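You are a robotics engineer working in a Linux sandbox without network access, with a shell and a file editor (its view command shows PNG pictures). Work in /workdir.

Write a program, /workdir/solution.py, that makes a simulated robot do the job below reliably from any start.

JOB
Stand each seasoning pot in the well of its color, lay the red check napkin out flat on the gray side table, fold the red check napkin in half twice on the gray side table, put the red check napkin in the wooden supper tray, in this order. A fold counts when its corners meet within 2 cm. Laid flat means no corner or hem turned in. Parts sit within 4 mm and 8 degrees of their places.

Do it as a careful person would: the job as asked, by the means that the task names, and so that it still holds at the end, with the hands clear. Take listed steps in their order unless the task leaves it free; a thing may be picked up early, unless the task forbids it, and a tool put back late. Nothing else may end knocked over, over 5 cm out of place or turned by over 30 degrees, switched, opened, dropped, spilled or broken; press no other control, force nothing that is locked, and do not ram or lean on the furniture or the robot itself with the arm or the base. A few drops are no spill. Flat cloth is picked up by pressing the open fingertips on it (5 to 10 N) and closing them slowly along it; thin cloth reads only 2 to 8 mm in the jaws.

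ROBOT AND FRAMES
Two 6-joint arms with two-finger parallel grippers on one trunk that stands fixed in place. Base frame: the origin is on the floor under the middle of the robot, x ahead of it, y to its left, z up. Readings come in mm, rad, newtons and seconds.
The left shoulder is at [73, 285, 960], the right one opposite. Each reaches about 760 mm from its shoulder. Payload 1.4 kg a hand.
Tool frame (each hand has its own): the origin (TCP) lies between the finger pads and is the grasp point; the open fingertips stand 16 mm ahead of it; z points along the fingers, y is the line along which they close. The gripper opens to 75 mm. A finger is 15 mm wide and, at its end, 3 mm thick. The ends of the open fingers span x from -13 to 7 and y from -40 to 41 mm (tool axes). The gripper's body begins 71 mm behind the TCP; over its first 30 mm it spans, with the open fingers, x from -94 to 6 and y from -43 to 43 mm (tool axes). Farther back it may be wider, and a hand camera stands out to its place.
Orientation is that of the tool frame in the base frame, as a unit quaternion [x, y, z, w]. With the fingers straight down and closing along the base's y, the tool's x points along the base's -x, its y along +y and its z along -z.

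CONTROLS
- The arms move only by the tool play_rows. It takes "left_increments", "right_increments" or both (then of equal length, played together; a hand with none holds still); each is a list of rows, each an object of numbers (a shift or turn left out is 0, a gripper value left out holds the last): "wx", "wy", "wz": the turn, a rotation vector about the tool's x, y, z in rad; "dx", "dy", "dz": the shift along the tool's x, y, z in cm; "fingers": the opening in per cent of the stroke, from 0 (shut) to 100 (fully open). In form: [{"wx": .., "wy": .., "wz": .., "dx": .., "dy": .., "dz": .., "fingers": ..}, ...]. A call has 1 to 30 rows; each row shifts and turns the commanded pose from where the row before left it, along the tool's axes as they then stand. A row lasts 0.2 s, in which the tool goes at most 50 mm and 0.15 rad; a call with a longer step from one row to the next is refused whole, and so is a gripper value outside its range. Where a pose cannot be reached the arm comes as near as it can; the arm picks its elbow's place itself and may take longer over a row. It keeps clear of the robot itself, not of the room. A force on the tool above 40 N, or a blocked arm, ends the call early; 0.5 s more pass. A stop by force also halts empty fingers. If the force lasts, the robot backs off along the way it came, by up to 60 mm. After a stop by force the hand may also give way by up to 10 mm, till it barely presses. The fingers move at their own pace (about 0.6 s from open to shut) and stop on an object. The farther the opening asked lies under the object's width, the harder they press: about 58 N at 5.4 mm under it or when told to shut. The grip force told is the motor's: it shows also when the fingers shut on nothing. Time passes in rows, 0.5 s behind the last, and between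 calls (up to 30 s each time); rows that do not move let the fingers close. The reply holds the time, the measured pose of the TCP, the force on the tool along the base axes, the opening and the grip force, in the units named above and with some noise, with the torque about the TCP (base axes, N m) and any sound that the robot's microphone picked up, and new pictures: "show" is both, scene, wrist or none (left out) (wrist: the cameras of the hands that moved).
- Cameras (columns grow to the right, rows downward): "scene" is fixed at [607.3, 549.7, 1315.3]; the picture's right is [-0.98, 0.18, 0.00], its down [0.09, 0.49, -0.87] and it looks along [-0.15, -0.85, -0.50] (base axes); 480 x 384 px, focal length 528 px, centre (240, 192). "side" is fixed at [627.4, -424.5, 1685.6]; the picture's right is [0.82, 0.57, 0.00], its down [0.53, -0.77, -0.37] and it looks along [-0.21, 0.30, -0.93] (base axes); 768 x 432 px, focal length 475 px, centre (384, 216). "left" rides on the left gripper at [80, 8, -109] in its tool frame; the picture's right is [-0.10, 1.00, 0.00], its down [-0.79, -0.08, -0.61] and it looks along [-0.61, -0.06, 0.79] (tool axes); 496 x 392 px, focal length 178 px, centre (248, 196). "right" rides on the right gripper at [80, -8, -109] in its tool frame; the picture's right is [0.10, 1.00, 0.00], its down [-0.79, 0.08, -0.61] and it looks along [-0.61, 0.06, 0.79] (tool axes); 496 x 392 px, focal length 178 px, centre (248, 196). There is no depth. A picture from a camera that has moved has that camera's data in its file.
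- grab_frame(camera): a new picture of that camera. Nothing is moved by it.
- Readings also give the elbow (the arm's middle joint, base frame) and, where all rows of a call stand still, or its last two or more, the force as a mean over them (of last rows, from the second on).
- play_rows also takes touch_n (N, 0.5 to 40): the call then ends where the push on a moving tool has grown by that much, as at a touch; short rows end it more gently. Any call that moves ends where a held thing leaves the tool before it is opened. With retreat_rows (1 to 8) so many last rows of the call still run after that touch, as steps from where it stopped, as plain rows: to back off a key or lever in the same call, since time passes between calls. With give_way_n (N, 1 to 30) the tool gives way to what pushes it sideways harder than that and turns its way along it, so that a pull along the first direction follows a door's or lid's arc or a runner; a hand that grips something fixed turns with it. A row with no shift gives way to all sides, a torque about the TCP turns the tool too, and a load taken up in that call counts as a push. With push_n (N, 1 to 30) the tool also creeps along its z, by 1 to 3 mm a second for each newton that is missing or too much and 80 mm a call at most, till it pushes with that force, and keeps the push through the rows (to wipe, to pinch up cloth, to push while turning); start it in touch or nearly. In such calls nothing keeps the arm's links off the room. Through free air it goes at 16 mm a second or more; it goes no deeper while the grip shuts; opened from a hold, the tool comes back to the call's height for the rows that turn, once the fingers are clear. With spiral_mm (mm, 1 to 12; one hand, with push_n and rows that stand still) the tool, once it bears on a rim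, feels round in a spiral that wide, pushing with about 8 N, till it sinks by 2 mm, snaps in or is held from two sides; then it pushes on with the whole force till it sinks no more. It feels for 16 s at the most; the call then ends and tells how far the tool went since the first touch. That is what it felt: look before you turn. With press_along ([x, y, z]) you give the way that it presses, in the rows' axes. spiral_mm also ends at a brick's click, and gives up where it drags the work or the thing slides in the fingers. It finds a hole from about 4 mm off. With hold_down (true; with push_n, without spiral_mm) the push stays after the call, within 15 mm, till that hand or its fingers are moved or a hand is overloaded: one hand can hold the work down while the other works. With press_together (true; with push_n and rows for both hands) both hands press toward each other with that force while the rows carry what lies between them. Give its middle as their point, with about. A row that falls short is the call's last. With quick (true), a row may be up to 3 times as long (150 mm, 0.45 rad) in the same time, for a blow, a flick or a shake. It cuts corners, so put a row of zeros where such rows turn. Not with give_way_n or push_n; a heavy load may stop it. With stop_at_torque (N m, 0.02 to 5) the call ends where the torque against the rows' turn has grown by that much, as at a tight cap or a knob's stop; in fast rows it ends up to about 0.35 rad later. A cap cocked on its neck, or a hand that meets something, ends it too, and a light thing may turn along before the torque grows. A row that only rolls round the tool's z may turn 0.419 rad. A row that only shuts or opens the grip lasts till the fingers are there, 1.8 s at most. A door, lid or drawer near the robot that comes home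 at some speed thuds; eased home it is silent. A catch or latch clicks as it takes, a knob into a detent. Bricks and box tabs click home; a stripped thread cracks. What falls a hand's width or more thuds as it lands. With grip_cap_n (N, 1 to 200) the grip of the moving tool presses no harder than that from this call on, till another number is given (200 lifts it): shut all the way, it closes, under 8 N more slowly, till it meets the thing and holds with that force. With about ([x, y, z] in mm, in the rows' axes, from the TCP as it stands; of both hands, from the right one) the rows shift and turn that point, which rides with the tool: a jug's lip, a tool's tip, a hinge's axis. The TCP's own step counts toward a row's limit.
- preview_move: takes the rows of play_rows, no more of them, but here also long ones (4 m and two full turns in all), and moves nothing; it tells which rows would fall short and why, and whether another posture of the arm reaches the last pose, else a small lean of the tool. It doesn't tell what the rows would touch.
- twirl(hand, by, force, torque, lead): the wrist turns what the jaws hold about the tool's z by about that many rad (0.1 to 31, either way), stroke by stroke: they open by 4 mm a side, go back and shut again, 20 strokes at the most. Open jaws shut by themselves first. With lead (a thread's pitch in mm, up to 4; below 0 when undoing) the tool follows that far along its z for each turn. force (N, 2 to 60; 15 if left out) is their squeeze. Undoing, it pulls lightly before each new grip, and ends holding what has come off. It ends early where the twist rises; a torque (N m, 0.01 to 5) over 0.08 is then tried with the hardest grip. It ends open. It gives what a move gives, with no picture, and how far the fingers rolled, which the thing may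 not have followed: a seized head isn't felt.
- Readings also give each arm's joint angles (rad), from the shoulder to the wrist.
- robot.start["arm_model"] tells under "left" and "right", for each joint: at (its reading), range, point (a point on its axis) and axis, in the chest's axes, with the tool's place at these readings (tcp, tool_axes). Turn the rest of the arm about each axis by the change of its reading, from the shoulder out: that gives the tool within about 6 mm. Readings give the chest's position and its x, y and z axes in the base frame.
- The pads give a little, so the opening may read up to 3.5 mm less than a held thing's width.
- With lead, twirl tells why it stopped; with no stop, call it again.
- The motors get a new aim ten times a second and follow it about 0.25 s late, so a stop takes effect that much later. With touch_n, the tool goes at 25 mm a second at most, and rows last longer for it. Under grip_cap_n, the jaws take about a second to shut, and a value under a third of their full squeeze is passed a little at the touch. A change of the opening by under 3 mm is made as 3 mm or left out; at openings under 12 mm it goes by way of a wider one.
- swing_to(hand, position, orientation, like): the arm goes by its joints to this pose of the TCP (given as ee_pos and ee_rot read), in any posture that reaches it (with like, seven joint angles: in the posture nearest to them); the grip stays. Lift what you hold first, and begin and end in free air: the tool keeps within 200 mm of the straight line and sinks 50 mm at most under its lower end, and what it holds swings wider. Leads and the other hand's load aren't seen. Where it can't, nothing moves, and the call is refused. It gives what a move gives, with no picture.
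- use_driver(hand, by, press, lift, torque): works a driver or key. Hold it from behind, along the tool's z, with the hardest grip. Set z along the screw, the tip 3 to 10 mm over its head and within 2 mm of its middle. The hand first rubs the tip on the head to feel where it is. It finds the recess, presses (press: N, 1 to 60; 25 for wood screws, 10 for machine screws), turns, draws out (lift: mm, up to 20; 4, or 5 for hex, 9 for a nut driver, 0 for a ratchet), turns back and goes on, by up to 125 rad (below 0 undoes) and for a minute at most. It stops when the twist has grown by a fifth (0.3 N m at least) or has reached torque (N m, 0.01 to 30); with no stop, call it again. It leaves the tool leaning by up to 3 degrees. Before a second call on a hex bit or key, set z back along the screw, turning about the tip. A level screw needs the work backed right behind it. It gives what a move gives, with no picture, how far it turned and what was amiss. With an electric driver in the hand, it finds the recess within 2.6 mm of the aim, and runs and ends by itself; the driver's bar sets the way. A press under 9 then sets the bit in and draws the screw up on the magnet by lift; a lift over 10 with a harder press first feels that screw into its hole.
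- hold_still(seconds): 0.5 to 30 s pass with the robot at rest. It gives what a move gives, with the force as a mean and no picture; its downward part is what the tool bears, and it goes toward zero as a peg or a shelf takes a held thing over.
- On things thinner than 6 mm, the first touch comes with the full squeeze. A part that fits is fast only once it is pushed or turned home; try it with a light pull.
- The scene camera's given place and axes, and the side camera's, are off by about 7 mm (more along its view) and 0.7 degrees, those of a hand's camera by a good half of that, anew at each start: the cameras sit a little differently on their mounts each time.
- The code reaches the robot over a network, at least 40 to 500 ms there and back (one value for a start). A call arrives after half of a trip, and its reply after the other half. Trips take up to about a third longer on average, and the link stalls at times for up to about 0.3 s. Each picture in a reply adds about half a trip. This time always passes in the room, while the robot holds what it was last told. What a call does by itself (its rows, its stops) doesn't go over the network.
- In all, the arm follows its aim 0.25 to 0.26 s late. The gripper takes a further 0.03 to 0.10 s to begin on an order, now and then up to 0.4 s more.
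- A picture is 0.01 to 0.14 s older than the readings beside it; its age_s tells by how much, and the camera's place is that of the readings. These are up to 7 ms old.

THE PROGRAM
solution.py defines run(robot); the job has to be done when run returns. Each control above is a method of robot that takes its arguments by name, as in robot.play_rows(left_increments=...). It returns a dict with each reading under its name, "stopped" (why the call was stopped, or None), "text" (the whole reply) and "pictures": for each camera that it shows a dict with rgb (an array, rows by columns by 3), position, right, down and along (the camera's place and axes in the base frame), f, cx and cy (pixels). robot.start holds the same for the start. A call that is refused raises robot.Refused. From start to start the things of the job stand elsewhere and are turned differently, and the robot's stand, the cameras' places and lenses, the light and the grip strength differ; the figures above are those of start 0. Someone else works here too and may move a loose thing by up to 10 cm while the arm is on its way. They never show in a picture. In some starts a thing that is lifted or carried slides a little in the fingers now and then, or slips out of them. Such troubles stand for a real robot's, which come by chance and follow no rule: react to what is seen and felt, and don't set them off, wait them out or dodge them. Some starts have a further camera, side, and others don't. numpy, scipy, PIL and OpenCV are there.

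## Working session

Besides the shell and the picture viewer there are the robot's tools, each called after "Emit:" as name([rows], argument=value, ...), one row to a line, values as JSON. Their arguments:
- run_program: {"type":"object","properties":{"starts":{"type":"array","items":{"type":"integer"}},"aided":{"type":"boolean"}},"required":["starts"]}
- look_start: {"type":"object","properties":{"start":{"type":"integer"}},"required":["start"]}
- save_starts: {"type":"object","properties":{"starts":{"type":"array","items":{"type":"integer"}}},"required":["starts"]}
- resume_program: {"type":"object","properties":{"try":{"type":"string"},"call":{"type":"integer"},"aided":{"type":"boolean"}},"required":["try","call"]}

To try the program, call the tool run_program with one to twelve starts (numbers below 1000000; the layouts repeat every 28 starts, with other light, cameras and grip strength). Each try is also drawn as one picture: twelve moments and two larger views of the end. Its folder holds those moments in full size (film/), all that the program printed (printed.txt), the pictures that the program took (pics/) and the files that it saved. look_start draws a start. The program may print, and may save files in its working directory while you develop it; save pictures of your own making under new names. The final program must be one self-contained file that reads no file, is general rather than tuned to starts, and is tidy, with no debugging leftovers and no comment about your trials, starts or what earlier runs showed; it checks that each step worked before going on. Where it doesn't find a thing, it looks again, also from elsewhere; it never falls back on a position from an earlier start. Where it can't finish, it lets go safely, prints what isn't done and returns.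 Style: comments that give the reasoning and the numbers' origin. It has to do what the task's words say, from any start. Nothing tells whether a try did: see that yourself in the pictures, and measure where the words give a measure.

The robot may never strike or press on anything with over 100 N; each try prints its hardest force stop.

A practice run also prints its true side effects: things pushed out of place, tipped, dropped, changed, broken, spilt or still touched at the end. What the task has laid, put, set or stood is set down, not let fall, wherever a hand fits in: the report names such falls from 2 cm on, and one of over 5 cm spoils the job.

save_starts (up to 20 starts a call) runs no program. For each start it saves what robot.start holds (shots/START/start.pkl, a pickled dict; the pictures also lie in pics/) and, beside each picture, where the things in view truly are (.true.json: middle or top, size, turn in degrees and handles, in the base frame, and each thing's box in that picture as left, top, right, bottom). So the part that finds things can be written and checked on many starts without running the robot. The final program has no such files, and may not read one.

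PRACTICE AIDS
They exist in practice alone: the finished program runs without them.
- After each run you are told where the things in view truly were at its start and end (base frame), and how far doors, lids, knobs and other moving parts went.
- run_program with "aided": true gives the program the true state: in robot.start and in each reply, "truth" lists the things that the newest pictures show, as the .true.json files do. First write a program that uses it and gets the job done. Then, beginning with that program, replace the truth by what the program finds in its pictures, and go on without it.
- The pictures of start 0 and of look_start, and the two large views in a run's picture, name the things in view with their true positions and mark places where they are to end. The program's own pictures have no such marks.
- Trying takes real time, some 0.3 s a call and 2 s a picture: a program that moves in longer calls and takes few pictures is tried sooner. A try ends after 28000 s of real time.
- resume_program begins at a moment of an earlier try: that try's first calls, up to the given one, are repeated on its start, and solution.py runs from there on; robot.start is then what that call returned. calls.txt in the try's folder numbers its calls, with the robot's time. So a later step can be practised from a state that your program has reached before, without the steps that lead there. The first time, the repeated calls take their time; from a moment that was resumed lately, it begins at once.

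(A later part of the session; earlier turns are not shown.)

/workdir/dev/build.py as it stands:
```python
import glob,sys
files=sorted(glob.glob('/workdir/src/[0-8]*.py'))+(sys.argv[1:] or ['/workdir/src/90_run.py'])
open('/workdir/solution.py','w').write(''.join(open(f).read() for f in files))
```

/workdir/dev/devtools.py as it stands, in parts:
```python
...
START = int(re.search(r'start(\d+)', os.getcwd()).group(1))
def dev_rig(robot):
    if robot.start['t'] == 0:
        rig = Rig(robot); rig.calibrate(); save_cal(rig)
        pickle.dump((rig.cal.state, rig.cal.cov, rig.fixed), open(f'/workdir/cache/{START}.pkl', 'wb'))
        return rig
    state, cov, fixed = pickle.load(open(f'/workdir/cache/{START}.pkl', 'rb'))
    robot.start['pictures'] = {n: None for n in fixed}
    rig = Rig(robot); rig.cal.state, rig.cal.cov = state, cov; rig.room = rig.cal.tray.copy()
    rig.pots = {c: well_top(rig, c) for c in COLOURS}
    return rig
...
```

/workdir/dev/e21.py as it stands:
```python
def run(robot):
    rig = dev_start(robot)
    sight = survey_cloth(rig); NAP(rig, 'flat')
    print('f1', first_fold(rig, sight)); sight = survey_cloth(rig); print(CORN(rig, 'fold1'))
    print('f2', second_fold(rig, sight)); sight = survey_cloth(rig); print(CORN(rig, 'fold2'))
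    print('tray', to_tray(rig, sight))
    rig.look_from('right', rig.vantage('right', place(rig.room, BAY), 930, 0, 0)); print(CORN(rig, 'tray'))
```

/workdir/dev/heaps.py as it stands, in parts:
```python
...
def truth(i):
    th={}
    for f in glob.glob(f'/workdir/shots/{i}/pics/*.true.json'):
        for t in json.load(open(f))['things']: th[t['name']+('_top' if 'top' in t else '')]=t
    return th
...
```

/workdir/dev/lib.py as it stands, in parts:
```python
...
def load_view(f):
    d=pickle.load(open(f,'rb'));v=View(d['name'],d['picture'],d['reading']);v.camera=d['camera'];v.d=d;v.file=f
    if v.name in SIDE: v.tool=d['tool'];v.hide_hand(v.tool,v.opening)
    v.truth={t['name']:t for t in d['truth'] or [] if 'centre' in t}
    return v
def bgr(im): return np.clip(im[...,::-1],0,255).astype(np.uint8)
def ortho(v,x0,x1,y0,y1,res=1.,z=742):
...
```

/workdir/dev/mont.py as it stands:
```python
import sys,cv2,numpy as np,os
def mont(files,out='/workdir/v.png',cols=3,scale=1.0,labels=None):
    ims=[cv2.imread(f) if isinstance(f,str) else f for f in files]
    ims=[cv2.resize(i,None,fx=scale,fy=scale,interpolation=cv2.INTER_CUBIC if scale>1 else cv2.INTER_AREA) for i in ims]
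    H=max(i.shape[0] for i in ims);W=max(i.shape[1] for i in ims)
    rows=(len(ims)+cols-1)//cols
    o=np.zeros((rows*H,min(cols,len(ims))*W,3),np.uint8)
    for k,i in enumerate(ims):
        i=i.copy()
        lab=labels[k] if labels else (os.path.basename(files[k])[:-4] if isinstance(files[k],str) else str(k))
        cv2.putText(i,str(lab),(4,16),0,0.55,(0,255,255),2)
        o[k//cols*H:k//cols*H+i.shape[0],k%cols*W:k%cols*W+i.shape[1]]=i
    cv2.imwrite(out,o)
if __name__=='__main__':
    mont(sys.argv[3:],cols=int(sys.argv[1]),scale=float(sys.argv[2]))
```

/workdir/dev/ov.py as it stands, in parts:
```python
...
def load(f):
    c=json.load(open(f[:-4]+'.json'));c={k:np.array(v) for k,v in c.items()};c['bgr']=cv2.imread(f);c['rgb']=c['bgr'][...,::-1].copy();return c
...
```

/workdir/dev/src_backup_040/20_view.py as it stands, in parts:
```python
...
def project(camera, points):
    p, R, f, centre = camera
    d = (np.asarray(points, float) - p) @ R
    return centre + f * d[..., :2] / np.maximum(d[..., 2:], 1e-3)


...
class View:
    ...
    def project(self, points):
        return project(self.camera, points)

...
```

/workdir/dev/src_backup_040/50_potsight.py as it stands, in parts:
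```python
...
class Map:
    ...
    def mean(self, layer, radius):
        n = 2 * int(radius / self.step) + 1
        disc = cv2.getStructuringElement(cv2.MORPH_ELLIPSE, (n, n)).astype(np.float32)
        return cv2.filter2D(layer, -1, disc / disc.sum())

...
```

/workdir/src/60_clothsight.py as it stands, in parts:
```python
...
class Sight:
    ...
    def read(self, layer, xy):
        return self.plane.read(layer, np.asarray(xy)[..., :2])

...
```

```bash
cd /workdir && for s in 25 24 8 1; do echo "=== $s"; sed -n '/^CLOTH/,$p' runs/043_start$s/log.txt | grep -v option | cut -c1-210; done
```

```text
=== 25
CLOTH
NAP op0 view 37 [[-85, 283, 746], [-18, 230, 741], [37, 287, 741], [-36, 432, 741]] 0.23 797.0 sides [157, 86, 79, 162] t 154.2 real 159 call 0
   patches [8, 4, 4] [0, 1, 0, 0]
OP heap-1 313 [[-15.0, 246.0], [-59.0, 411.0]]
   pressed left [-58.7 411. ] (0, 36) [ 2.8 -2.4 -4.1]
   pinched [ 1.4 -1.7 -3.2] w 2.5 t 167.2
   pressed right [-14.9 245.7] (30, 20) [0.5 0.  0.1]
   pinched [-1.2  1.7  2.7] w 2.1 t 183.5
   taut 227 219 2.5 2.3
NAP taut view 38 [[31, 238, 872], [51, 173, 1025], [84, 347, 978], [64, 426, 1048]] 0.18 1081.0 sides [260, 167, 183, 107] t 192.0 real 249 call 0
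NAP low view 39 [[-35, 219, 744], [-176, 164, 758], [-90, 348, 742], [-150, 427, 753]] 0.35 795.0 sides [238, 152, 204, 100] t 199.0 real 267 call 0
NAP op1 view 43 [[-35, 219, 744], [-173, 161, 756], [-89, 347, 742], [-158, 443, 742]] 0.38 784.0 sides [256, 150, 205, 118] t 220.4 real 288 call 0
   patches [63, 12, 7, 4, 4, 4] [0, 8, 8, 0]
OP hem+1 313 [[-73.0, 266.0], [-160.0, 431.0]]
   close right [-1.3 -2.3] 0.02
   close left [ 4.  -9.3] 0.13
   pressed left [-155.7  421.4] (28, 12) [-0.2 -1.2 -4. ]
   pinched [ 1.2 -3.9 -2.2] w 2.5 t 244.7
   pressed right [-74.5 263.7] (28, 12) [-0.1 -1.  -2.6]
   pinched [-1.8 -1.4 -0.3] w 1.8 t 257.1
   taut 197 190 2.5 1.8
NAP taut view 46 [[-227, 213, 1028], [-322, 169, 819], [-304, 443, 793], [-258, 406, 1044]] 0.18 1056.0 sides [196, 234, 276, 258] t 262.2 real 349 call 0
NAP low view 47 [[81, 209, 748], [-204, 151, 741], [-238, 444, 743], [46, 401, 756]] 0.87 770.0 sides [195, 291, 295, 288] t 271.5 real 370 call 0
NAP op2 view 51 [[81, 182, 741], [-205, 152, 741], [-235, 445, 744], [55, 449, 742]] 0.95 752.0 sides [268, 288, 295, 290] t 297.7 real 402 call 0
   patches [351] [13, 15, 19, 17]
OP hem+1 313 [[6.0, 451.0], [-180.0, 438.0]]
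   close right [-7.  -0.5] 0.04
   close left [ 2.5 -2. ] 0.02
   pressed left [-177.1  435.6] (-86, 12) [ 0.1  0.1 -3.3]
   pinched [ 0.9 -0.5 -0.3] w 1.8 t 322.2
   pressed right [ -1.  450.9] (79, 44) [1.5 4.4 0.8]
   pinched [-4.7  3.8  1.5] w 2.1 t 341.9
   taut 180 170 1.8 2.3
NAP taut view 54 [[-275, 207, 807], [-295, 392, 842], [-295, 387, 1039], [-251, 233, 1017]] 0.13 1070.0 sides [213, 189, 197, 162] t 347.9 real 473 call 0
NAP low view 55 [[-224, 219, 741], [-174, 389, 742], [6, 394, 761], [48, 204, 741]] 0.6 779.0 sides [272, 177, 181, 196] t 357.0 real 497 call 0
NAP op3 view 59 [[-223, 215, 741], [-174, 389, 742], [18, 399, 743], [41, 170, 741]] 0.67 774.0 sides [268, 181, 192, 230] t 382.9 real 539 call 0
   patches [181, 25, 4] [10, 15, 1, 0]
OP hem+1 335 [[18.0, 409.0], [-146.0, 391.0]]
   close right [-5.3  2. ] 0.35
   close left [ 4.2 -4.8] 0.3
   pressed left [-142.3  385.7] (-83, 20) [-0.2  0.7 -2.3]
   pinched [-0.6 -0.7  0.1] w 1.8 t 412.7
   pressed right [ 12.9 411.2] (82, 44) [ 0.5  3.5 -0.1]
   pinched [-0.5  3.6  0.6] w 2.5 t 430.9
   taut 170 163 1.8 2.5
NAP taut view 62 [[-296, 385, 910], [-293, 411, 984], [-271, 252, 1044], [-293, 274, 815]] 0.13 1073.0 sides [146, 78, 171, 231] t 437.6 real 621 call 0
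NAP low view 63 [[-90, 426, 741], [-10, 431, 741], [14, 262, 741], [-212, 340, 745]] 0.52 775.0 sides [149, 80, 171, 239] t 447.0 real 645 call 0
TROUBLE the left hand has no way to [623. -25. 782.]
=== 24
CLOTH
NAP op0 view 45 [[-114, 352, 745], [-55, 284, 741], [-5, 310, 745], [-80, 501, 742]] 0.23 801.0 sides [153, 90, 56, 205] t 223.9 real 214 call 0
   patches [4] [0, 0, 2, 0]
OP heap-1 313 [[-28.0, 301.0], [-64.0, 464.0]]
   pressed left [-63.6 463.7] (12, 12) [ 0.5 -1.3 -5.4]
   pinched [ 0.8 -1.4 -1.5] w 2.5 t 242.2
   pressed right [-28.2 300.9] (12, 28) [4.  2.5 4.7]
   pinched [0.2 0.2 5.7] w 3.4 t 262.4
   taut 223 214 2.5 3.4
NAP taut view 46 [[2, 255, 906], [20, 192, 1005], [99, 362, 955], [55, 418, 1016]] 0.23 1067.0 sides [204, 119, 194, 94] t 272.4 real 310 call 0
NAP low view 47 [[-131, 262, 744], [-197, 185, 740], [-50, 344, 741], [-169, 421, 741]] 0.31 799.0 sides [164, 101, 217, 142] t 279.9 real 326 call 0
NAP op1 view 51 [[-130, 262, 741], [-206, 184, 741], [-45, 341, 741], [-182, 431, 741]] 0.32 792.0 sides [177, 109, 225, 164] t 306.6 real 349 call 0
   patches [21, 18, 8, 6, 6, 4, 4, 4] [1, 0, 0, 0]
OP hem+1 313 [[-166.0, 224.0], [-77.0, 313.0]]
   close right [ 0.3 -4.7] 0.16
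   close left [-6.7 -3.3] 0.1
   pressed left [-83.7 310.1] (-45, 20) [-0.2 -0.6 -3.8]
   pinched [-0.9  0.  -1.2] w 2.3 t 336.7
   pressed right [-165.2  219.2] (-45, 4) [-0.4  0.   0.5]
   pinched [1.5 1.8 4.6] w 3.4 t 355.9
   taut 149 135 2.5 3.4
NAP taut view 54 [[-314, 227, 870], [-244, 222, 993], [-240, 387, 1027], [-307, 306, 803]] 0.15 1063.0 sides [104, 142, 169, 247] t 362.6 real 434 call 0
NAP low view 55 [[-127, 209, 741], [52, 234, 740], [56, 394, 741], [-192, 265, 741]] 0.42 779.0 sides [86, 181, 160, 280] t 372.4 real 459 call 0
NAP op2 view 59 [[-129, 210, 741], [49, 215, 742], [51, 410, 742], [-192, 265, 741]] 0.45 779.0 sides [84, 178, 195, 283] t 397.2 real 487 call 0
   patches [46, 22, 9, 8, 4, 4, 4] [0, 0, 8, 0]
OP hem-1 313 [[19.0, 394.0], [-144.0, 303.0]]
   close right [-1.5 -2.5] 0.16
   close left [-12.1  -5.9] 0.39
   pressed left [  7.1 388.3] (-46, 28) [ 1.7 -1.8 -5.1]
   pinched [ 0.7 -1.8 -4.4] w 2.1 t 432.2
   TEXT ['right hand out of reach, approached as far as the arm can: row 2 (row 2: the arm would meet the other arm; short by 7.0 mm and 0.052 rad)']
   TEXT ['right hand out of reach, approached as far as the arm can: row 1 (row 1: the arm would meet the other arm; short by 10.0 mm and 0.035 rad)']
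   TEXT ['right hand out of reach, approached as far as the arm can: row 1 (row 1: the arm would meet the other arm; short by 8.0 mm and 0.035 rad)']
   TEXT ['right hand out of reach, approached as far as the arm can: row 1 (row 1: the arm would meet the other arm; short by 8.0 mm and 0.035 rad)']
   TEXT ['right hand out of reach, approached as far as the arm can: row 1 (row 1: the arm would meet the other arm; short by 9.0 mm and 0.035 rad)']
   pressed right [-145.7  300.6] (-46, 36) [-4.  -0.7 41.5]
   TEXT ['right hand out of reach, approached as far as the arm can: row 2 (row 2: the arm would meet the other arm; short by 3.0 mm and 0.052 rad)']
   pinched [-5.5 -2.2 32.7] w 0.0 t 449.3
   TEXT ['right hand out of reach, approached as far as the arm can: row 1 (row 1: the arm would meet the other arm; short by 8.0 mm and 0.122 rad)']
   TEXT ['right hand out of reach, approached as far as the arm can: row 1 (row 1: the arm would meet the other arm; short by 7.0 mm and 0.035 rad)']
   TEXT ['right hand out of reach, approached as far as the arm can: row 1 (row 1: the arm would meet the other arm; short by 9.0 mm and 0.035 rad)']
   TEXT ['right hand out of reach, approached as far as the arm can: row 1 (row 1: the arm would meet the other arm; short by 9.0 mm and 0.035 rad)']
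   TEXT ['right hand out of reach, approached as far as the arm can: row 1 (row 1: the arm would meet the other arm; short by 9.0 mm and 0.035 rad)']
   pressed right [-145.7  300.6] (-46, 36) [-6.8 -4.3 12.6]
   pinched [-8.3 -7.3  2.7] w 0.0 t 461.0
   TEXT ['right hand out of reach, approached as far as the arm can: row 3 (row 3: the arm would meet the other arm; short by 10.0 mm and 0.0 rad)']
NAP op3 view 65 [[-129, 210, 741], [49, 215, 742], [30, 430, 744], [-192, 267, 741]] 0.48 777.0 sides [85, 178, 216, 275] t 487.9 real 592 call 0
   patches [78, 8, 4, 4, 4] [1, 0, 16, 4]
OP hem-1 313 [[12.0, 410.0], [-142.0, 304.0]]
   close right [-2.5 -2. ] 0.13
   close left [-12.5  -7. ] 0.18
   pressed left [ -0.6 402.8] (-40, 28) [ 1.4 -1.7 -5.2]
   pinched [-0.5 -1.2 -4.6] w 2.1 t 523.0
   TEXT ['right hand out of reach, approached as far as the arm can: row 2 (row 2: the arm would meet the other arm; short by 18.0 mm and 0.122 rad)']
   TEXT ['right hand out of reach, approached as far as the arm can: row 1 (row 1: the arm would meet the other arm; short by 9.0 mm and 0.035 rad)']
   TEXT ['right hand out of reach, approached as far as the arm can: row 1 (row 1: the arm would meet the other arm; short by 9.0 mm and 0.035 rad)']
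   TEXT ['right hand out of reach, approached as far as the arm can: row 1 (row 1: the arm would meet the other arm; short by 9.0 mm and 0.035 rad)']
   TEXT ['right hand out of reach, approached as far as the arm can: row 1 (row 1: the arm would meet the other arm; short by 9.0 mm and 0.035 rad)']
   pressed right [-144.1  301.9] (-40, 36) [-5.  -0.2 52.7]
   TEXT ['right hand out of reach, approached as far as the arm can: row 3 (row 3: the arm would meet the other arm; short by 2.0 mm and 0.07 rad)']
   pinched [-5.4 -1.7 45.5] w 0.0 t 540.2
   TEXT ['right hand out of reach, approached as far as the arm can: row 1 (row 1: the arm would meet the other arm; short by 8.0 mm and 0.087 rad)']
   TEXT ['right hand out of reach, approached as far as the arm can: row 1 (row 1: the arm would meet the other arm; short by 10.0 mm and 0.035 rad)']
   TEXT ['right hand out of reach, approached as far as the arm can: row 1 (row 1: the arm would meet the other arm; short by 8.0 mm and 0.035 rad)']
   TEXT ['right hand out of reach, approached as far as the arm can: row 1 (row 1: the arm would meet the other arm; short by 8.0 mm and 0.035 rad)']
   TEXT ['right hand out of reach, approached as far as the arm can: row 1 (row 1: the arm would meet the other arm; short by 8.0 mm and 0.035 rad)']
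   pressed right [-144.1  301.9] (-40, 36) [-8.1 -3.9 26.1]
   TEXT ['right hand out of reach, approached as far as the arm can: row 3 (row 3: the arm would meet the other arm; short by 3.0 mm and 0.052 rad)']
   pinched [-8.  -3.5 24.2] w 0.0 t 550.4
   TEXT ['right hand out of reach, approached as far as the arm can: row 1 (row 1: the arm would meet the other arm; short by 15.0 mm and 0.0 rad)']
NAP op4 view 71 [[-129, 211, 741], [49, 215, 743], [17, 437, 746], [-192, 276, 741]] 0.5 776.0 sides [91, 178, 224, 264] t 575.9 real 700 call 0
   patches [88, 8, 7, 4, 4, 4] [0, 0, 16, 5]
OP hem-1 313 [[11.0, 419.0], [-141.0, 310.0]]
   close right [-2.3 -2.3] 0.15
   close left [-12.7  -7.3] 0.18
   pressed left [ -1.9 411.5] (-39, 28) [ 1.  -0.9 -5.7]
   pinched [-0.5 -1.9 -4.6] w 2.1 t 601.9
   TEXT ['right hand out of reach, approached as far as the arm can: row 2 (row 2: the arm would meet the other arm; short by 18.0 mm and 0.122 rad)']
   TEXT ['right hand out of reach, approached as far as the arm can: row 1 (row 1: the arm would meet the other arm; short by 9.0 mm and 0.035 rad)']
   TEXT ['right hand out of reach, approached as far as the arm can: row 1 (row 1: the arm would meet the other arm; short by 9.0 mm and 0.035 rad)']
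   TEXT ['right hand out of reach, approached as far as the arm can: row 1 (row 1: the arm would meet the other arm; short by 9.0 mm and 0.035 rad)']
   TEXT ['right hand out of reach, approached as far as the arm can: row 1 (row 1: the arm would meet the other arm; short by 9.0 mm and 0.035 rad)']
   pressed right [-143.2  307.9] (-39, 36) [-3.4 -2.9 51. ]
   TEXT ['right hand out of reach, approached as far as the arm can: row 2 (row 2: the arm would meet the other arm; short by 2.0 mm and 0.052 rad)']
   pinched [-3.7 -3.6 48.4] w 0.0 t 618.2
   TEXT ['right hand out of reach, approached as far as the arm can: row 1 (row 1: the arm would meet the other arm; short by 10.0 mm and 0.087 rad)']
   TEXT ['right hand out of reach, approached as far as the arm can: row 1 (row 1: the arm would meet the other arm; short by 10.0 mm and 0.035 rad)']
   TEXT ['right hand out of reach, approached as far as the arm can: row 1 (row 1: the arm would meet the other arm; short by 9.0 mm and 0.035 rad)']
   TEXT ['right hand out of reach, approached as far as the arm can: row 1 (row 1: the arm would meet the other arm; short by 8.0 mm and 0.035 rad)']
   TEXT ['right hand out of reach, approached as far as the arm can: row 1 (row 1: the arm would meet the other arm; short by 8.0 mm and 0.035 rad)']
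   pressed right [-143.2  307.9] (-39, 36) [-5.3 -5.7 29.7]
   TEXT ['right hand out of reach, approached as far as the arm can: row 3 (row 3: the arm would meet the other arm; short by 3.0 mm and 0.052 rad)']
   pinched [-6.  -6.5 28. ] w 0.0 t 628.3
   TEXT ['right hand out of reach, approached as far as the arm can: row 1 (row 1: the arm would meet the other arm; short by 9.0 mm and 0.0 rad)']
   TEXT ['left hand out of reach, approached as far as the arm can: row 1 (row 1: the arm would meet the other arm; short by 17.0 mm and 0.0 rad)']
NAP op5 view 77 [[-129, 211, 741], [53, 222, 743], [1, 444, 741], [-191, 282, 741]] 0.52 774.0 sides [94, 182, 228, 251] t 652.9 real 804 call 0
   patches [92, 8, 6, 4, 4, 4] [0, 2, 15, 5]
OP hem+1 313 [[92.0, 264.0], [43.0, 409.0]]
   close right [3.9 7.7] 0.26
   close left [-13.   -8.5] 0.1
   pressed left [ 30.2 400.8] (19, 36) [ 3.3  0.8 -4.3]
   pinched [ 1.4  1.4 -4.8] w 0.6 t 685.0
   pressed right [ 96.  272.1] (19, 44) [3.1 2.  4.9]
   pinched [ 1.1 -0.2  5.4] w 0.0 t 700.4
   pressed right [ 96.  272.1] (19, 44) [3.8 1.1 4.2]
   pinched [2.1 0.7 5.2] w 0.0 t 709.8
NAP op6 view 83 [[-130, 211, 741], [52, 221, 742], [17, 448, 750], [-191, 283, 741]] 0.51 775.0 sides [94, 182, 230, 266] t 735.0 real 898 call 0
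   patches [92, 8, 6, 4, 4, 4, 4] [0, 0, 15, 5]
=== 8
CLOTH
NAP op0 view 37 [[-20, 371, 741], [4, 276, 741], [65, 291, 741], [42, 470, 741]] 0.2 804.0 sides [117, 98, 63, 180] t 158.0 real 156 call 0
   patches [6, 4, 4] [0, 0, 3, 2]
OP heap-1 313 [[13.0, 298.0], [57.0, 446.0]]
   pressed left [ 57.4 445.6] (-2, 44) [-0.6 -0.1 -4. ]
   pinched [-0.3  0.3 -6.4] w 1.8 t 179.3
   pressed right [ 13.1 298. ] (-2, 28) [3.4 1.9 2.8]
   pinched [3.  2.2 6.2] w 3.6 t 192.7
   taut 200 187 1.8 3.6
NAP taut view 38 [[8, 291, 991], [28, 206, 1005], [105, 329, 909], [3, 427, 1028]] 0.17 1067.0 sides [141, 88, 174, 185] t 199.9 real 247 call 0
NAP low view 39 [[-218, 299, 741], [-192, 193, 741], [-19, 321, 741], [-210, 422, 758]] 0.28 793.0 sides [124, 109, 215, 217] t 206.8 real 264 call 0
NAP op1 view 43 [[-218, 299, 741], [-202, 184, 741], [-19, 321, 741], [-218, 404, 745]] 0.29 787.0 sides [105, 116, 229, 216] t 228.8 real 283 call 0
   patches [25, 10, 6, 6, 4, 4] [0, 4, 8, 0]
OP hem+1 313 [[-61.0, 345.0], [-180.0, 414.0]]
   close right [-3.   2.5] 0.02
   close left [-3.9 -6.9] 0.16
   pressed left [-184.2  407.2] (59, 12) [-0.2 -0.3 -4.1]
   pinched [-0.7  0.5 -0.3] w 0.0 t 251.2
   pressed left [-184.2  407.2] (59, 12) [-1.2  0.5 -4.3]
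   pinched [-2.3  2.  -3.7] w 0.0 t 258.7
NAP op2 view 49 [[-218, 299, 741], [-202, 184, 741], [-19, 321, 741], [-219, 405, 745]] 0.29 787.0 sides [106, 116, 229, 217] t 276.8 real 328 call 0
   patches [26, 10, 6, 6, 4] [9, 0, 0, 4]
OP hem+1 313 [[-68.0, 348.0], [-194.0, 414.0]]
   close right [-2.5  3. ] 0.05
   close left [-4.9 -5.1] 0.11
   pressed left [-198.5  408.8] (62, 12) [ 0.1  0.  -4.2]
   pinched [-0.1  0.1  0.2] w 0.0 t 297.5
   pressed left [-198.5  408.8] (62, 12) [-0.3  0.1 -4.4]
   pinched [-1.1 -0.2 -1.9] w 0.0 t 305.0
NAP op3 view 55 [[-219, 298, 741], [-202, 184, 741], [-19, 322, 741], [-230, 401, 741]] 0.32 788.0 sides [104, 115, 229, 225] t 323.8 real 388 call 0
   patches [25, 21, 13, 4] [0, 4, 8, 1]
OP hem+1 313 [[-67.0, 347.0], [-145.0, 394.0]]
   close right [-3.5  2. ] 0.03
   close left [-6.6 -6.2] 0.06
   pressed left [-151.7  387.5] (58, 12) [-0.5 -0.6 -3.4]
   pinched [-1.1 -0.7 -1.6] w 1.8 t 346.6
   TEXT ['right hand out of reach, approached as far as the arm can: row 2 (row 2: the arm would meet the other arm; short by 3.0 mm and 0.017 rad)']
   pressed right [-70.8 348.6] (88, 44) [1.9 2.9 0.2]
   pinched [0.4 4.  0.9] w 2.2 t 358.4
   taut 91 82 1.8 1.8
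NAP taut view 58 [[-300, 400, 755], [-267, 253, 784], [-243, 266, 1031], [-276, 338, 915]] 0.15 1055.0 sides [173, 153, 249, 140] t 364.0 real 449 call 0
NAP low view 59 [[-258, 394, 741], [-190, 197, 750], [41, 269, 744], [-64, 359, 751]] 0.58 774.0 sides [197, 209, 242, 138] t 372.9 real 472 call 0
NAP op4 view 63 [[-257, 394, 741], [-189, 197, 750], [45, 261, 741], [-64, 356, 750]] 0.6 767.0 sides [197, 209, 243, 145] t 394.4 real 492 call 0
   patches [180, 13, 12] [11, 15, 1, 4]
OP hem-1 313 [[-141.0, 218.0], [25.0, 246.0]]
   close right [-4.4  4.2] 0.19
   close left [-0.5 -5. ] 0.02
   pressed left [-141.   213.1] (-81, 36) [ 0.3 -2.7 -1.3]
   pinched [-0.4 -2.3 -0.8] w 1.8 t 418.6
   TEXT ['right hand out of reach, approached as far as the arm can: row 11 (row 11: the arm would meet the other arm; short by 11.0 mm and 0.035 rad)']
   TEXT ['right hand out of reach, approached as far as the arm can: row 1 (row 1: the arm would meet the other arm; short by 34.0 mm and 0.07 rad)']
   TEXT ['right hand out of reach, approached as far as the arm can: row 1 (row 1: the arm would meet the other arm; short by 12.0 mm and 0.017 rad)']
   TEXT ['right hand out of reach, approached as far as the arm can: row 1 (row 1: the arm would meet the other arm; short by 10.0 mm and 0.017 rad)']
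   TEXT ['right hand out of reach, approached as far as the arm can: row 1 (row 1: the arm would meet the other arm; short by 10.0 mm and 0.017 rad)']
   TEXT ['right hand out of reach, approached as far as the arm can: row 1 (row 1: the arm would meet the other arm; short by 10.0 mm and 0.017 rad)']
   TEXT ["right hand out of reach, approached as far as the arm can: row 1 (row 1: the arm would meet the robot's body; short by 0.0 mm and 0.0 rad)"]
   pressed right [ 20.8 249.9] (69, 36) [-75.7 -82.5 152.6]
   pinched [-76.  -82.5 157. ] w 0.0 t 429.9
   pressed right [ 20.8 249.9] (69, 36) [ 2.   3.7 -0.5]
   pinched [1.8 4.3 0.1] w 2.2 t 447.7
   taut 183 170 1.8 2.2
NAP taut view 66 [[37, 436, 785], [58, 351, 1045], [56, 233, 1030], [94, 204, 829]] 0.13 1061.0 sides [243, 274, 119, 207] t 454.6 real 593 call 0
NAP low view 67 [[-27, 480, 741], [-216, 349, 755], [-233, 235, 751], [7, 193, 747]] 0.67 778.0 sides [289, 230, 115, 244] t 462.9 real 612 call 0
NAP op5 view 71 [[-30, 481, 741], [-272, 338, 732], [-264, 174, 745], [6, 194, 747]] 0.8 767.0 sides [289, 281, 165, 271] t 487.8 real 644 call 0
   patches [288] [13, 12, 5, 8]
OP hem+1 313 [[-4.0, 245.0], [-13.0, 385.0]]
   close right [-0.7 -0.3] 0.01
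   close left [-7.5 -5. ] 0.06
   pressed left [-20.  380.4] (3, 36) [ 1.6  0.6 -4.7]
   pinched [ 1.2  1.1 -4.9] w 2.2 t 518.2
   pressed right [ -4.3 245. ] (3, 20) [ 0.5 -0.1 -0.1]
   pinched [-0.5  2.7  1.9] w 2.2 t 538.9
   taut 151 143 2.2 2.2
NAP taut view 74 [[-224, 362, 970], [-311, 428, 782], [-277, 209, 800], [-237, 243, 1024]] 0.17 1057.0 sides [131, 217, 222, 230] t 544.1 real 724 call 0
NAP low view 75 [[8, 445, 741], [-237, 405, 741], [-218, 201, 746], [71, 238, 743]] 0.72 766.0 sides [216, 248, 205, 291] t 552.9 real 745 call 0
NAP op6 view 79 [[7, 446, 741], [-237, 405, 741], [-218, 202, 747], [70, 216, 741]] 0.75 768.0 sides [238, 247, 204, 288] t 573.9 real 767 call 0
   patches [269] [19, 6, 4, 14]
=== 1
CLOTH
NAP op0 view 45 [[-110, 259, 745], [-61, 179, 741], [13, 235, 741], [-50, 402, 741]] 0.24 799.0 sides [155, 94, 93, 178] t 189.1 real 191 call 0
   patches [8, 6, 4] [0, 0, 0, 0]
OP hem+1 313 [[-2.0, 253.0], [-48.0, 361.0]]
   close right [-7.1  8.3] 0.39
   close left [-6.  -8.2] 0.13
   pressed left [-54.5 353.2] (23, 12) [ 1.6 -0.7 -4.5]
   pinched [ 0.2 -1.  -2.3] w 2.3 t 208.8
   TEXT ['right hand out of reach, approached as far as the arm can: row 11 (row 11: the arm would meet the other arm; short by 6.0 mm and 0.017 rad)']
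   pressed right [ -9.6 261.3] (83, 44) [0.3 4.  4. ]
   pinched [0.8 5.4 5.6] w 1.6 t 222.4
   taut 113 104 2.3 1.6
NAP taut view 48 [[-209, 365, 807], [-224, 270, 828], [-264, 265, 1010], [-232, 376, 1020]] 0.13 1063.0 sides [215, 98, 186, 116] t 228.4 real 271 call 0
NAP low view 49 [[-137, 382, 741], [-153, 244, 741], [46, 288, 741], [76, 371, 741]] 0.42 774.0 sides [213, 139, 204, 88] t 238.0 real 295 call 0
NAP op1 view 53 [[-137, 383, 741], [-153, 244, 741], [43, 281, 747], [82, 378, 741]] 0.45 781.0 sides [219, 140, 200, 105] t 259.6 real 315 call 0
   patches [137] [9, 9, 2, 2]
OP hem+1 313 [[-95.0, 240.0], [40.0, 276.0]]
   close right [-4.3 -4.3] 0.08
   close left [ -7.4 -10.4] 0.36
   pressed left [ 32.8 265.3] (-75, 44) [ 2.1 -1.7 -2.9]
   pinched [ 1.4 -2.6 -3.7] w 2.3 t 289.4
   pressed right [-99.6 235.4] (-75, 4) [ 1.2 -1.1  1.8]
   pinched [ 2.3 -0.3  5.1] w 1.9 t 308.3
   TEXT ['left hand out of reach, approached as far as the arm can: row 19 (row 19: joint 4 at its end (1 is at the shoulder); short by 11.0 mm and 0.052 rad)']
   taut 143 134 2.3 1.8
NAP taut view 56 [[-261, 242, 838], [-235, 234, 1030], [-261, 380, 975], [-334, 409, 828]] 0.16 1071.0 sides [183, 194, 158, 167] t 315.8 real 413 call 0
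NAP low view 57 [[-173, 179, 741], [70, 233, 751], [-13, 362, 745], [-207, 462, 741]] 0.72 773.0 sides [285, 249, 154, 218] t 325.3 real 432 call 0
NAP op2 view 61 [[-173, 179, 741], [60, 225, 741], [-12, 370, 741], [-207, 462, 741]] 0.75 776.0 sides [285, 237, 162, 216] t 346.7 real 451 call 0
   patches [252, 10, 4] [19, 14, 4, 6]
OP hem+1 313 [[-119.0, 206.0], [38.0, 234.0]]
   close right [-2.5 -3.5] 0.03
   close left [-3.8 -5.2] 0.22
   pressed left [ 33.8 228.9] (-65, 44) [ 2.1 -1.  -2.8]
   pinched [ 2.4 -1.5 -3.2] w 2.2 t 385.2
   pressed right [-121.5  202.1] (-80, 4) [ 0.8 -0.9  0.8]
   pinched [2.  0.1 5.2] w 1.6 t 400.0
   TEXT ['left hand out of reach, approached as far as the arm can: row 20 (row 20: joint 4 at its end (1 is at the shoulder); short by 6.0 mm and 0.017 rad)']
   taut 158 150 2.1 1.6
NAP taut view 64 [[-227, 231, 1029], [-267, 379, 976], [-262, 420, 809], [-271, 225, 803]] 0.18 1058.0 sides [230, 162, 172, 195] t 406.2 real 545 call 0
NAP low view 65 [[76, 227, 741], [-6, 372, 741], [-235, 468, 744], [-214, 178, 741]] 0.8 766.0 sides [294, 167, 248, 291] t 416.1 real 568 call 0
NAP op3 view 69 [[79, 208, 741], [-6, 372, 741], [-235, 468, 743], [-214, 178, 741]] 0.84 767.0 sides [295, 185, 248, 291] t 437.4 real 589 call 0
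   patches [291, 4] [15, 8, 4, 19]
OP hem+1 313 [[-160.0, 199.0], [28.0, 221.0]]
   close right [-2.3 -4.3] 0.01
   close left [-2.9 -3.9] 0.13
   pressed left [ 25.5 217.5] (-68, 44) [ 3.4 -2.4 -2.5]
   pinched [ 0.3 -2.3 -3. ] w 2.0 t 465.0
   pressed right [-162.4  194.7] (-83, 4) [ 0.4 -0.8  0.9]
   pinched [ 1.2 -0.4  5.7] w 0.0 t 479.4
   pressed right [-162.4  194.7] (-83, 4) [0.4 0.6 0.6]
   pinched [1.8 2.5 4. ] w 1.6 t 486.9
   TEXT ['left hand out of reach, approached as far as the arm can: row 20 (row 20: the arm would meet the other arm; short by 15.0 mm and 0.035 rad)']
   STOP ['left', 'right'] stopped in row 2 (left hand): the arm was blocked (arm near the other arm); the commanded  492.5
   TEXT ['stopped in row 2 (left hand): the arm was blocked (arm near the other arm); the commanded pose is now the measured one']
TROUBLE stopped in row 2 (left hand): the arm was blocked (arm near the other arm); the commanded pose is now the measured one
```

```bash
cd /workdir/dev && python3 states.py 043 25,24,8,1,26 0.5 op
```

```text
(no output)
```

View /workdir/v.png

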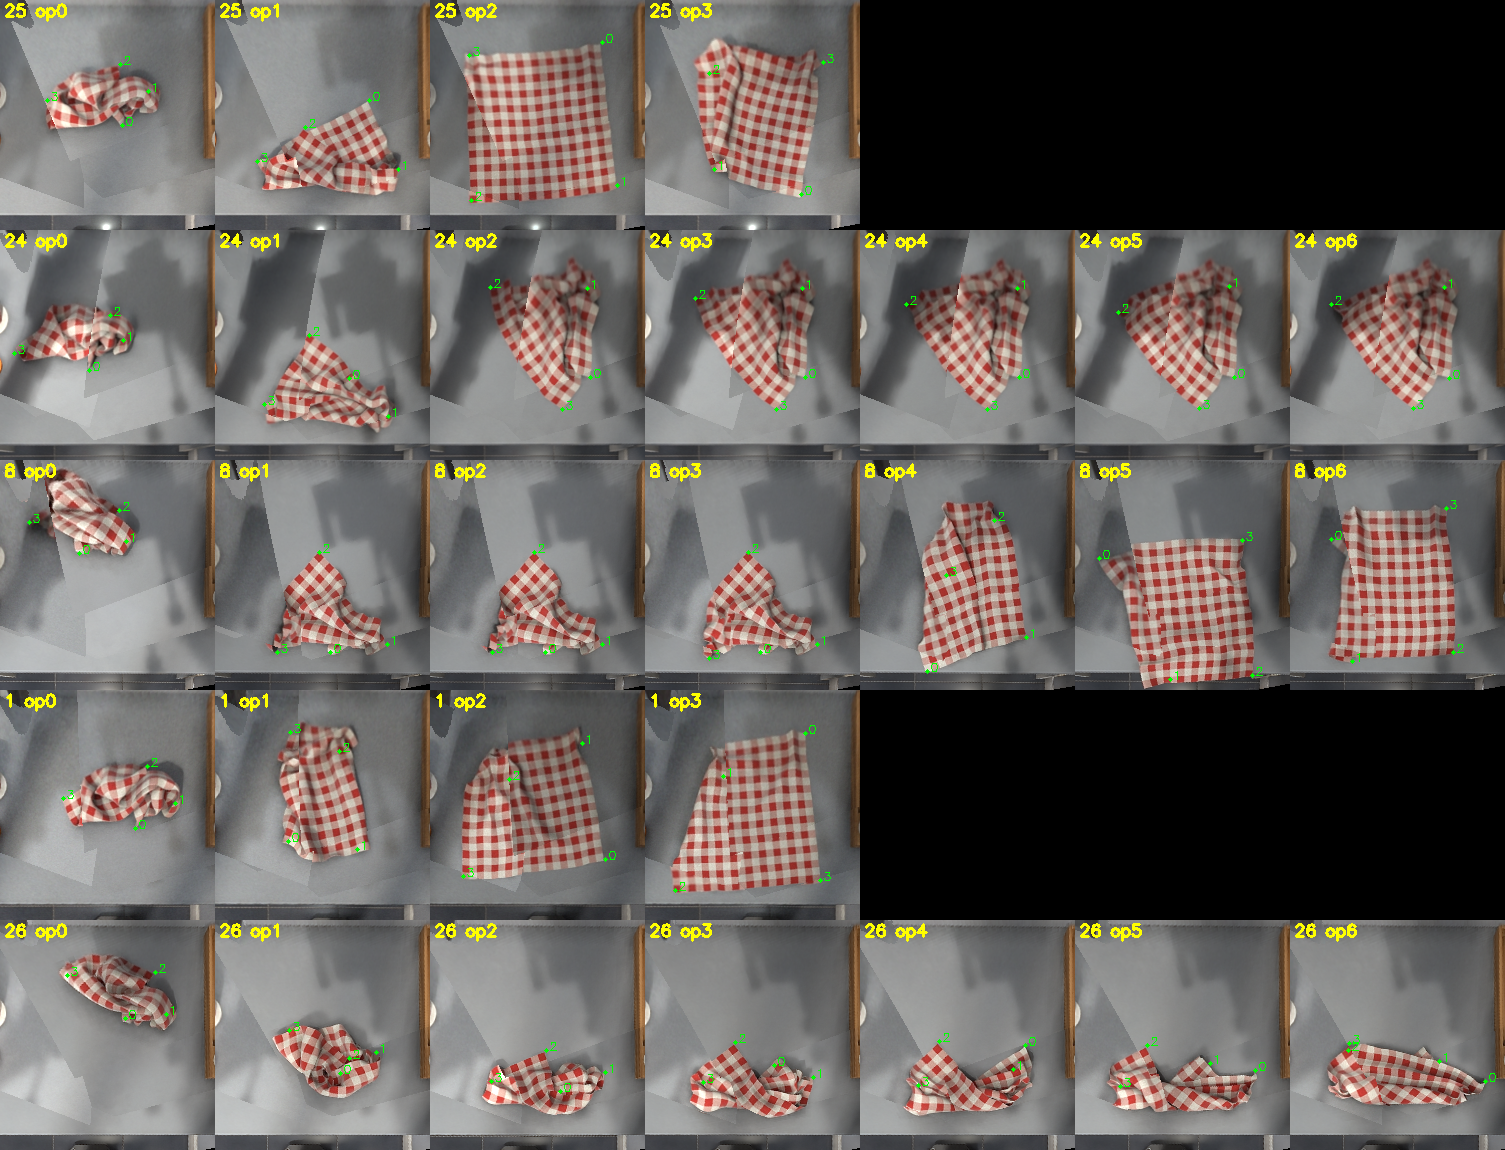

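```bash
cd /workdir && python3 - <<'E'
s=open('dev/devtools.py').read()
s=s.replace("pickle.load(open(f'/workdir/cache/{START}.pkl', 'rb'))","pickle.load(open(f'/workdir/runs/{CAL_RUN}_start{START}/cal.pkl' if CAL_RUN else f'/workdir/cache/{START}.pkl', 'rb'))")
s=s.replace("def dev_rig(robot):","CAL_RUN = None\ndef dev_rig(robot):")
open('dev/devtools.py','w').write(s)
s=open('dev/e21.py').read()
open('dev/e21.py','w').write("CAL_RUN = '042'\n"+s)
E
python3 dev/build.py dev/devtools.py dev/cloth3.py dev/e21.py; tail -n2 runs/042_start{25,14,1}/calls.txt
```

```text
==> runs/042_start25/calls.txt <==
216 304.2 s grab_frame
217 306.7 s play_rows

==> runs/042_start14/calls.txt <==
199 310.3 s grab_frame
200 313.1 s play_rows

==> runs/042_start1/calls.txt <==
288 471.0 s grab_frame
289 473.8 s play_rows
```

Emit:
resume_program(try="042_start25", call=217, aided=true)

```text
start 25: the program ran to its end; ended at 480 s after 96 calls; force stops 0; side effects: none; picture: runs/044_start25/film.png
truly, at the start (base frame, mm): white seasoning pot middle [426.0, -249.0, 768.0], turned 69.0 degrees; black seasoning pot middle [496.0, -282.0, 768.0], turned 70.0 degrees; red seasoning pot middle [380.0, -528.0, 768.0], turned 55.0 degrees; green seasoning pot middle [381.0, -435.0, 768.0], turned 83.0 degrees; red check napkin middle [549.0, -175.0, 759.0], its own corners [[499.0, -199.0, 746.0], [566.0, -252.0, 741.0], [621.0, -195.0, 741.0], [548.0, -50.0, 741.0]], 23% lying open; gray side table top [535.0, -35.0, 740.0], turned -90.0 degrees; wooden supper tray top [607.0, -480.0, 745.0], turned -90.0 degrees; piston ring middle [470.0, 70.0, 744.0], turned -90.0 degrees; hand wheel middle [397.0, 185.0, 747.0], turned -90.0 degrees; piston middle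 [475.0, 155.0, 757.0], turned -90.0 degrees; roll of ground lamb middle [560.0, 67.0, 777.0], turned -90.0 degrees; small ceramic coaster middle [560.0, 67.0, 743.0], turned 0.0 degrees; stuffer barrel middle [560.0, 149.0, 782.0], turned -90.0 degrees; stuffing nozzle middle [400.0, 282.0, 750.0], turned 0.0 degrees; wooden supper tray middle [580.0, -480.0, 752.0], turned -90.0 degrees; stuffer base middle [523.0, 285.0, 820.0], turned -90.0 degrees
truly, at the end (base frame, mm): white seasoning pot middle [470.0, -398.0, 774.0], turned 114.0 degrees; black seasoning pot middle [470.0, -452.0, 774.0], turned 115.0 degrees; red seasoning pot middle [469.0, -508.0, 774.0], turned 55.0 degrees; green seasoning pot middle [470.0, -560.0, 774.0], turned 97.0 degrees; red check napkin middle [610.0, -468.0, 756.0], its own corners [[680.0, -540.0, 747.0], [676.0, -506.0, 749.0], [718.0, -498.0, 747.0], [692.0, -501.0, 747.0]], 26% lying open; gray side table top [535.0, -35.0, 740.0], turned -90.0 degrees; wooden supper tray top [607.0, -480.0, 745.0], turned -90.0 degrees; wooden supper tray middle [580.0, -480.0, 752.0], turned -90.0 degrees; spindle middle [405.0, 390.0, 784.0], turned 0.0 degrees; stuffing nozzle middle [400.0, 282.0, 750.0], turned 0.0 degrees; spindle holder middle [405.0, 390.0, 755.0], turned -90.0 degrees; brass nut middle [383.0, 457.0, 747.0], turned 0.0 degrees; hand wheel middle [397.0, 185.0, 747.0], turned -90.0 degrees; stuffer base middle [523.0, 285.0, 820.0], turned -90.0 degrees; piston middle [475.0, 155.0, 757.0], turned -90.0 degrees; piston ring middle [470.0, 70.0, 744.0], turned -90.0 degrees
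f1 True
[25, 49, 267, 288, 291, 314]
f2 True
[9, 29, 36, 43, 46, 54]
tray True
[17, 26, 34, 41, 43, 57]
```

Emit:
resume_program(try="042_start14", call=200, aided=true)

```text
start 14: the program ran to its end; ended at 488 s after 93 calls; force stops 0; side effects: none; picture: runs/045_start14/film.png
truly, at the start (base frame, mm): white seasoning pot middle [334.0, -475.0, 768.0], turned -69.0 degrees; black seasoning pot middle [338.0, -347.0, 768.0], turned -173.0 degrees; red seasoning pot middle [334.0, -549.0, 768.0], turned 158.0 degrees; green seasoning pot middle [379.0, -143.0, 768.0], turned 14.0 degrees; red check napkin middle [581.0, -80.0, 759.0], its own corners [[501.0, -68.0, 741.0], [528.0, -169.0, 741.0], [662.0, -115.0, 741.0], [571.0, 34.0, 765.0]], 28% lying open; gray side table top [485.0, 15.0, 740.0], turned -90.0 degrees; wooden supper tray top [557.0, -430.0, 745.0], turned -90.0 degrees; piston ring middle [420.0, 120.0, 744.0], turned -90.0 degrees; roll of ground lamb middle [510.0, 117.0, 777.0], turned -90.0 degrees; hand wheel middle [347.0, 235.0, 747.0], turned -90.0 degrees; piston middle [425.0, 205.0, 757.0], turned -90.0 degrees; wooden supper tray middle [530.0, -430.0, 752.0], turned -90.0 degrees; small ceramic coaster middle [510.0, 117.0, 743.0], turned 0.0 degrees; stuffer barrel middle [510.0, 199.0, 782.0], turned -90.0 degrees; stuffing nozzle middle [350.0, 332.0, 750.0], turned 0.0 degrees; stuffer base middle [473.0, 335.0, 820.0], turned -90.0 degrees
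truly, at the end (base frame, mm): white seasoning pot middle [419.0, -350.0, 774.0], turned -9.0 degrees; black seasoning pot middle [420.0, -403.0, 774.0], turned -173.0 degrees; red seasoning pot middle [418.0, -458.0, 774.0], turned -127.0 degrees; green seasoning pot middle [420.0, -511.0, 774.0], turned 14.0 degrees; red check napkin middle [540.0, -433.0, 761.0], its own corners [[513.0, -353.0, 747.0], [555.0, -399.0, 749.0], [539.0, -372.0, 747.0], [455.0, -397.0, 747.0]], 24% lying open; gray side table top [485.0, 15.0, 740.0], turned -90.0 degrees; wooden supper tray top [557.0, -430.0, 745.0], turned -90.0 degrees; wooden supper tray middle [530.0, -430.0, 752.0], turned -90.0 degrees; stuffing nozzle middle [350.0, 332.0, 750.0], turned 0.0 degrees; spindle middle [355.0, 440.0, 784.0], turned 0.0 degrees; hand wheel middle [347.0, 235.0, 747.0], turned -90.0 degrees; spindle holder middle [355.0, 440.0, 755.0], turned -90.0 degrees; piston middle [425.0, 205.0, 757.0], turned -90.0 degrees; stuffer base middle [473.0, 335.0, 820.0], turned -90.0 degrees; piston ring middle [420.0, 120.0, 744.0], turned -90.0 degrees; stuffer barrel middle [510.0, 199.0, 782.0], turned -90.0 degrees
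f1 True
[9, 10, 280, 284, 288, 292]
f2 True
[10, 107, 113, 125, 132, 181]
tray True
[31, 32, 62, 73, 88, 100]
```

```bash
cd /workdir; ls runs | tail -3
```

```text
043_start8
044_start25
045_start14
```

```bash
cd /workdir && cat runs/044_start25/log.txt runs/045_start14/log.txt | cut -c1-220; cd dev; python3 - <<'E'
from lib import *
import re
ims=[];lab=[]
for d in ['/workdir/runs/044_start25','/workdir/runs/045_start14']:
    for l in open(d+'/log.txt'):
        m=re.match(r'NAP (\S+) view (\d+)',l)
        if not m: continue
        n=int(m.group(2));f=glob.glob(f'{d}/views/{n:03d}_*.pkl')[0]
        if 'scene' in f: v=load_view(f);im=bgr(v.image);c=v.project(np.mean(v.truth['red check napkin']['own_corners'],0)+[0,0,50]).astype(int);im=np.pad(im,((100,100),(100,100),(0,0)))[c[1]+20:c[1]+180,c[0]+20:c[0]+180];im=cv2.resize(im,(270,270))
        else:
            v=load_view(glob.glob(f'{d}/views/{n-(1 if m.group(1)!="tray" else 0):03d}_*.pkl')[0]);c=np.mean(v.truth['red check napkin']['own_corners'],0)
            if m.group(1) in('fold1',): c[0]-=70
            im=cv2.resize(ortho(v,c[0]-190,c[0]+190,c[1]-190,c[1]+190),(270,270))
        ims.append(im);lab.append(m.group(1))
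mont(ims,cols=7,labels=lab)
E
```

```text
CLOTH
NAP flat view 4 [[-218, 459, 741], [-228, 169, 741], [63, 162, 741], [77, 442, 744]] 0.97 751.0 sides [296, 290, 291, 280] t 322.3 real 322 call 0
FOLD1 [11 16  7  2] [array([-68.4, 427.9]), array([-79.6, 194.7])]
   plans [31, 31, 37, 37]
   close right [-1.  -4.5] 0.04
   close left [ 0.7 -3.3] 0.02
   pressed left [-67.8 424.6] (-77, 28) [-0.5 -1.5 -4.9]
   pinched [-0.5 -2.5 -4.4] w 1.8 t 347.0
   pressed right [-80.6 190.2] (88, 12) [ 0.4 -0.3 -2.9]
   pinched [ 1.6 -0.7  0.5] w 1.8 t 364.5
NAP hang view 7 [[7, 502, 792], [5, 217, 773], [10, 197, 773], [16, 482, 776]] 0.13 917.0 sides [27, 286, 21, 285] t 368.7 real 377 call 0
NAP fold1 view 11 [[-123, 509, 743], [-88, 220, 742], [-75, 199, 741], [-79, 487, 745]] 0.51 773.0 sides [49, 291, 25, 288] t 396.8 real 404 call 0
FOLD2 [13  1  5  7] [-145.1  346.4]
   plans [2, 2]
   close right [-0.5 -0.5] 0.03
   pressed right [-145.6  345.9] (0, 12) [-0.9  0.2 -3.3]
   pinched [-1.5 -0.4 -0.3] w 2.8 t 416.2
NAP hang view 13 [[-87, 417, 755], [-80, 404, 792], [-49, 393, 784], [-60, 433, 787]] 0.08 925.0 sides [45, 40, 34, 42] t 420.4 real 439 call 0
NAP fold2 view 17 [[-89, 365, 743], [-86, 322, 741], [-50, 327, 741], [-58, 331, 742]] 0.29 774.0 sides [46, 43, 36, 9] t 445.3 real 468 call 0
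TRAY [3 4 3 4] [-116.4  192.2]
   plans [11, 10]
   close right [ 1.5 -1. ] 0.03
   pressed right [-114.6  203.1] (1, 12) [-0.1  0.2 -3.3]
   pinched [-0.4  1.5 -0.4] w 2.3 t 462.5
NAP hang view 19 [[101, -61, 785], [93, -73, 820], [117, -42, 840], [106, -56, 819]] 0.1 940.0 sides [35, 38, 44, 28] t 470.3 real 509 call 0
NAP tray view 20 [[96, -58, 747], [92, -24, 749], [134, -16, 747], [108, -19, 747]] 0.26 809.0 sides [41, 34, 43, 26] t 479.5 real 529 call 0
CLOTH
NAP flat view 4 [[-234, 177, 741], [48, 201, 741], [61, 465, 747], [-229, 468, 744]] 0.97 760.0 sides [291, 283, 264, 290] t 330.4 real 288 call 0
FOLD1 [10 11  8  7] [array([-85.2, 439.4]), array([-84. , 207.3])]
   plans [7, 7, 10, 9]
   close right [-1.7 -2.7] 0.03
   close left [-3.3 -0.7] 0.03
   pressed left [-88.5 438.7] (-90, 12) [-0.9 -0.5 -4.7]
   pinched [-0.3 -0.9 -2.4] w 1.8 t 354.3
   pressed right [-85.6 204.6] (90, 12) [ 0.  0. -4.]
   pinched [ 0.9 -0.   0.9] w 1.8 t 367.5
NAP hang view 7 [[-10, 176, 769], [-7, 189, 780], [26, 446, 774], [10, 438, 775]] 0.1 923.0 sides [263, 17, 259, 18] t 372.0 real 334 call 0
NAP fold1 view 11 [[-75, 168, 741], [-80, 176, 742], [-70, 456, 744], [-79, 460, 741]] 0.49 754.0 sides [292, 9, 280, 10] t 402.5 real 366 call 0
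FOLD2 [ 4  1 14  7] [-142.  314.]
   plans [2, 2]
   close right [-2.  -1.5] 0.01
   pressed right [-144.   312.5] (0, 12) [-0.7  0.2 -4.6]
   pinched [-0.7 -0.4 -1.3] w 7.5 t 421.9
NAP hang view 13 [[-133, 267, 741], [-59, 406, 780], [-61, 422, 787], [-72, 443, 741]] 0.21 918.0 sides [186, 162, 18, 52] t 426.6 real 396 call 0
NAP fold2 view 17 [[-136, 258, 741], [-47, 327, 754], [-57, 329, 752], [-118, 438, 742]] 0.26 791.0 sides [181, 113, 10, 125] t 452.9 real 420 call 0
TRAY [4 5 4 2] [-52.  243.5]
   plans [9, 7]
   close right [-1.2 -4. ] 0.11
   pressed right [-60.4 249.2] (-54, 12) [-0.9  0.4 -4.9]
   pinched [-4.2 -1.3 -1.4] w 2.1 t 470.1
NAP hang view 19 [[-3, 75, 747], [51, -87, 877], [45, -65, 889], [-75, 36, 747]] 0.22 924.0 sides [82, 215, 26, 212] t 478.3 real 465 call 0
NAP tray view 20 [[-19, 81, 747], [23, 35, 749], [7, 62, 747], [-77, 37, 747]] 0.24 796.0 sides [73, 62, 31, 88] t 488.0 real 482 call 0
```

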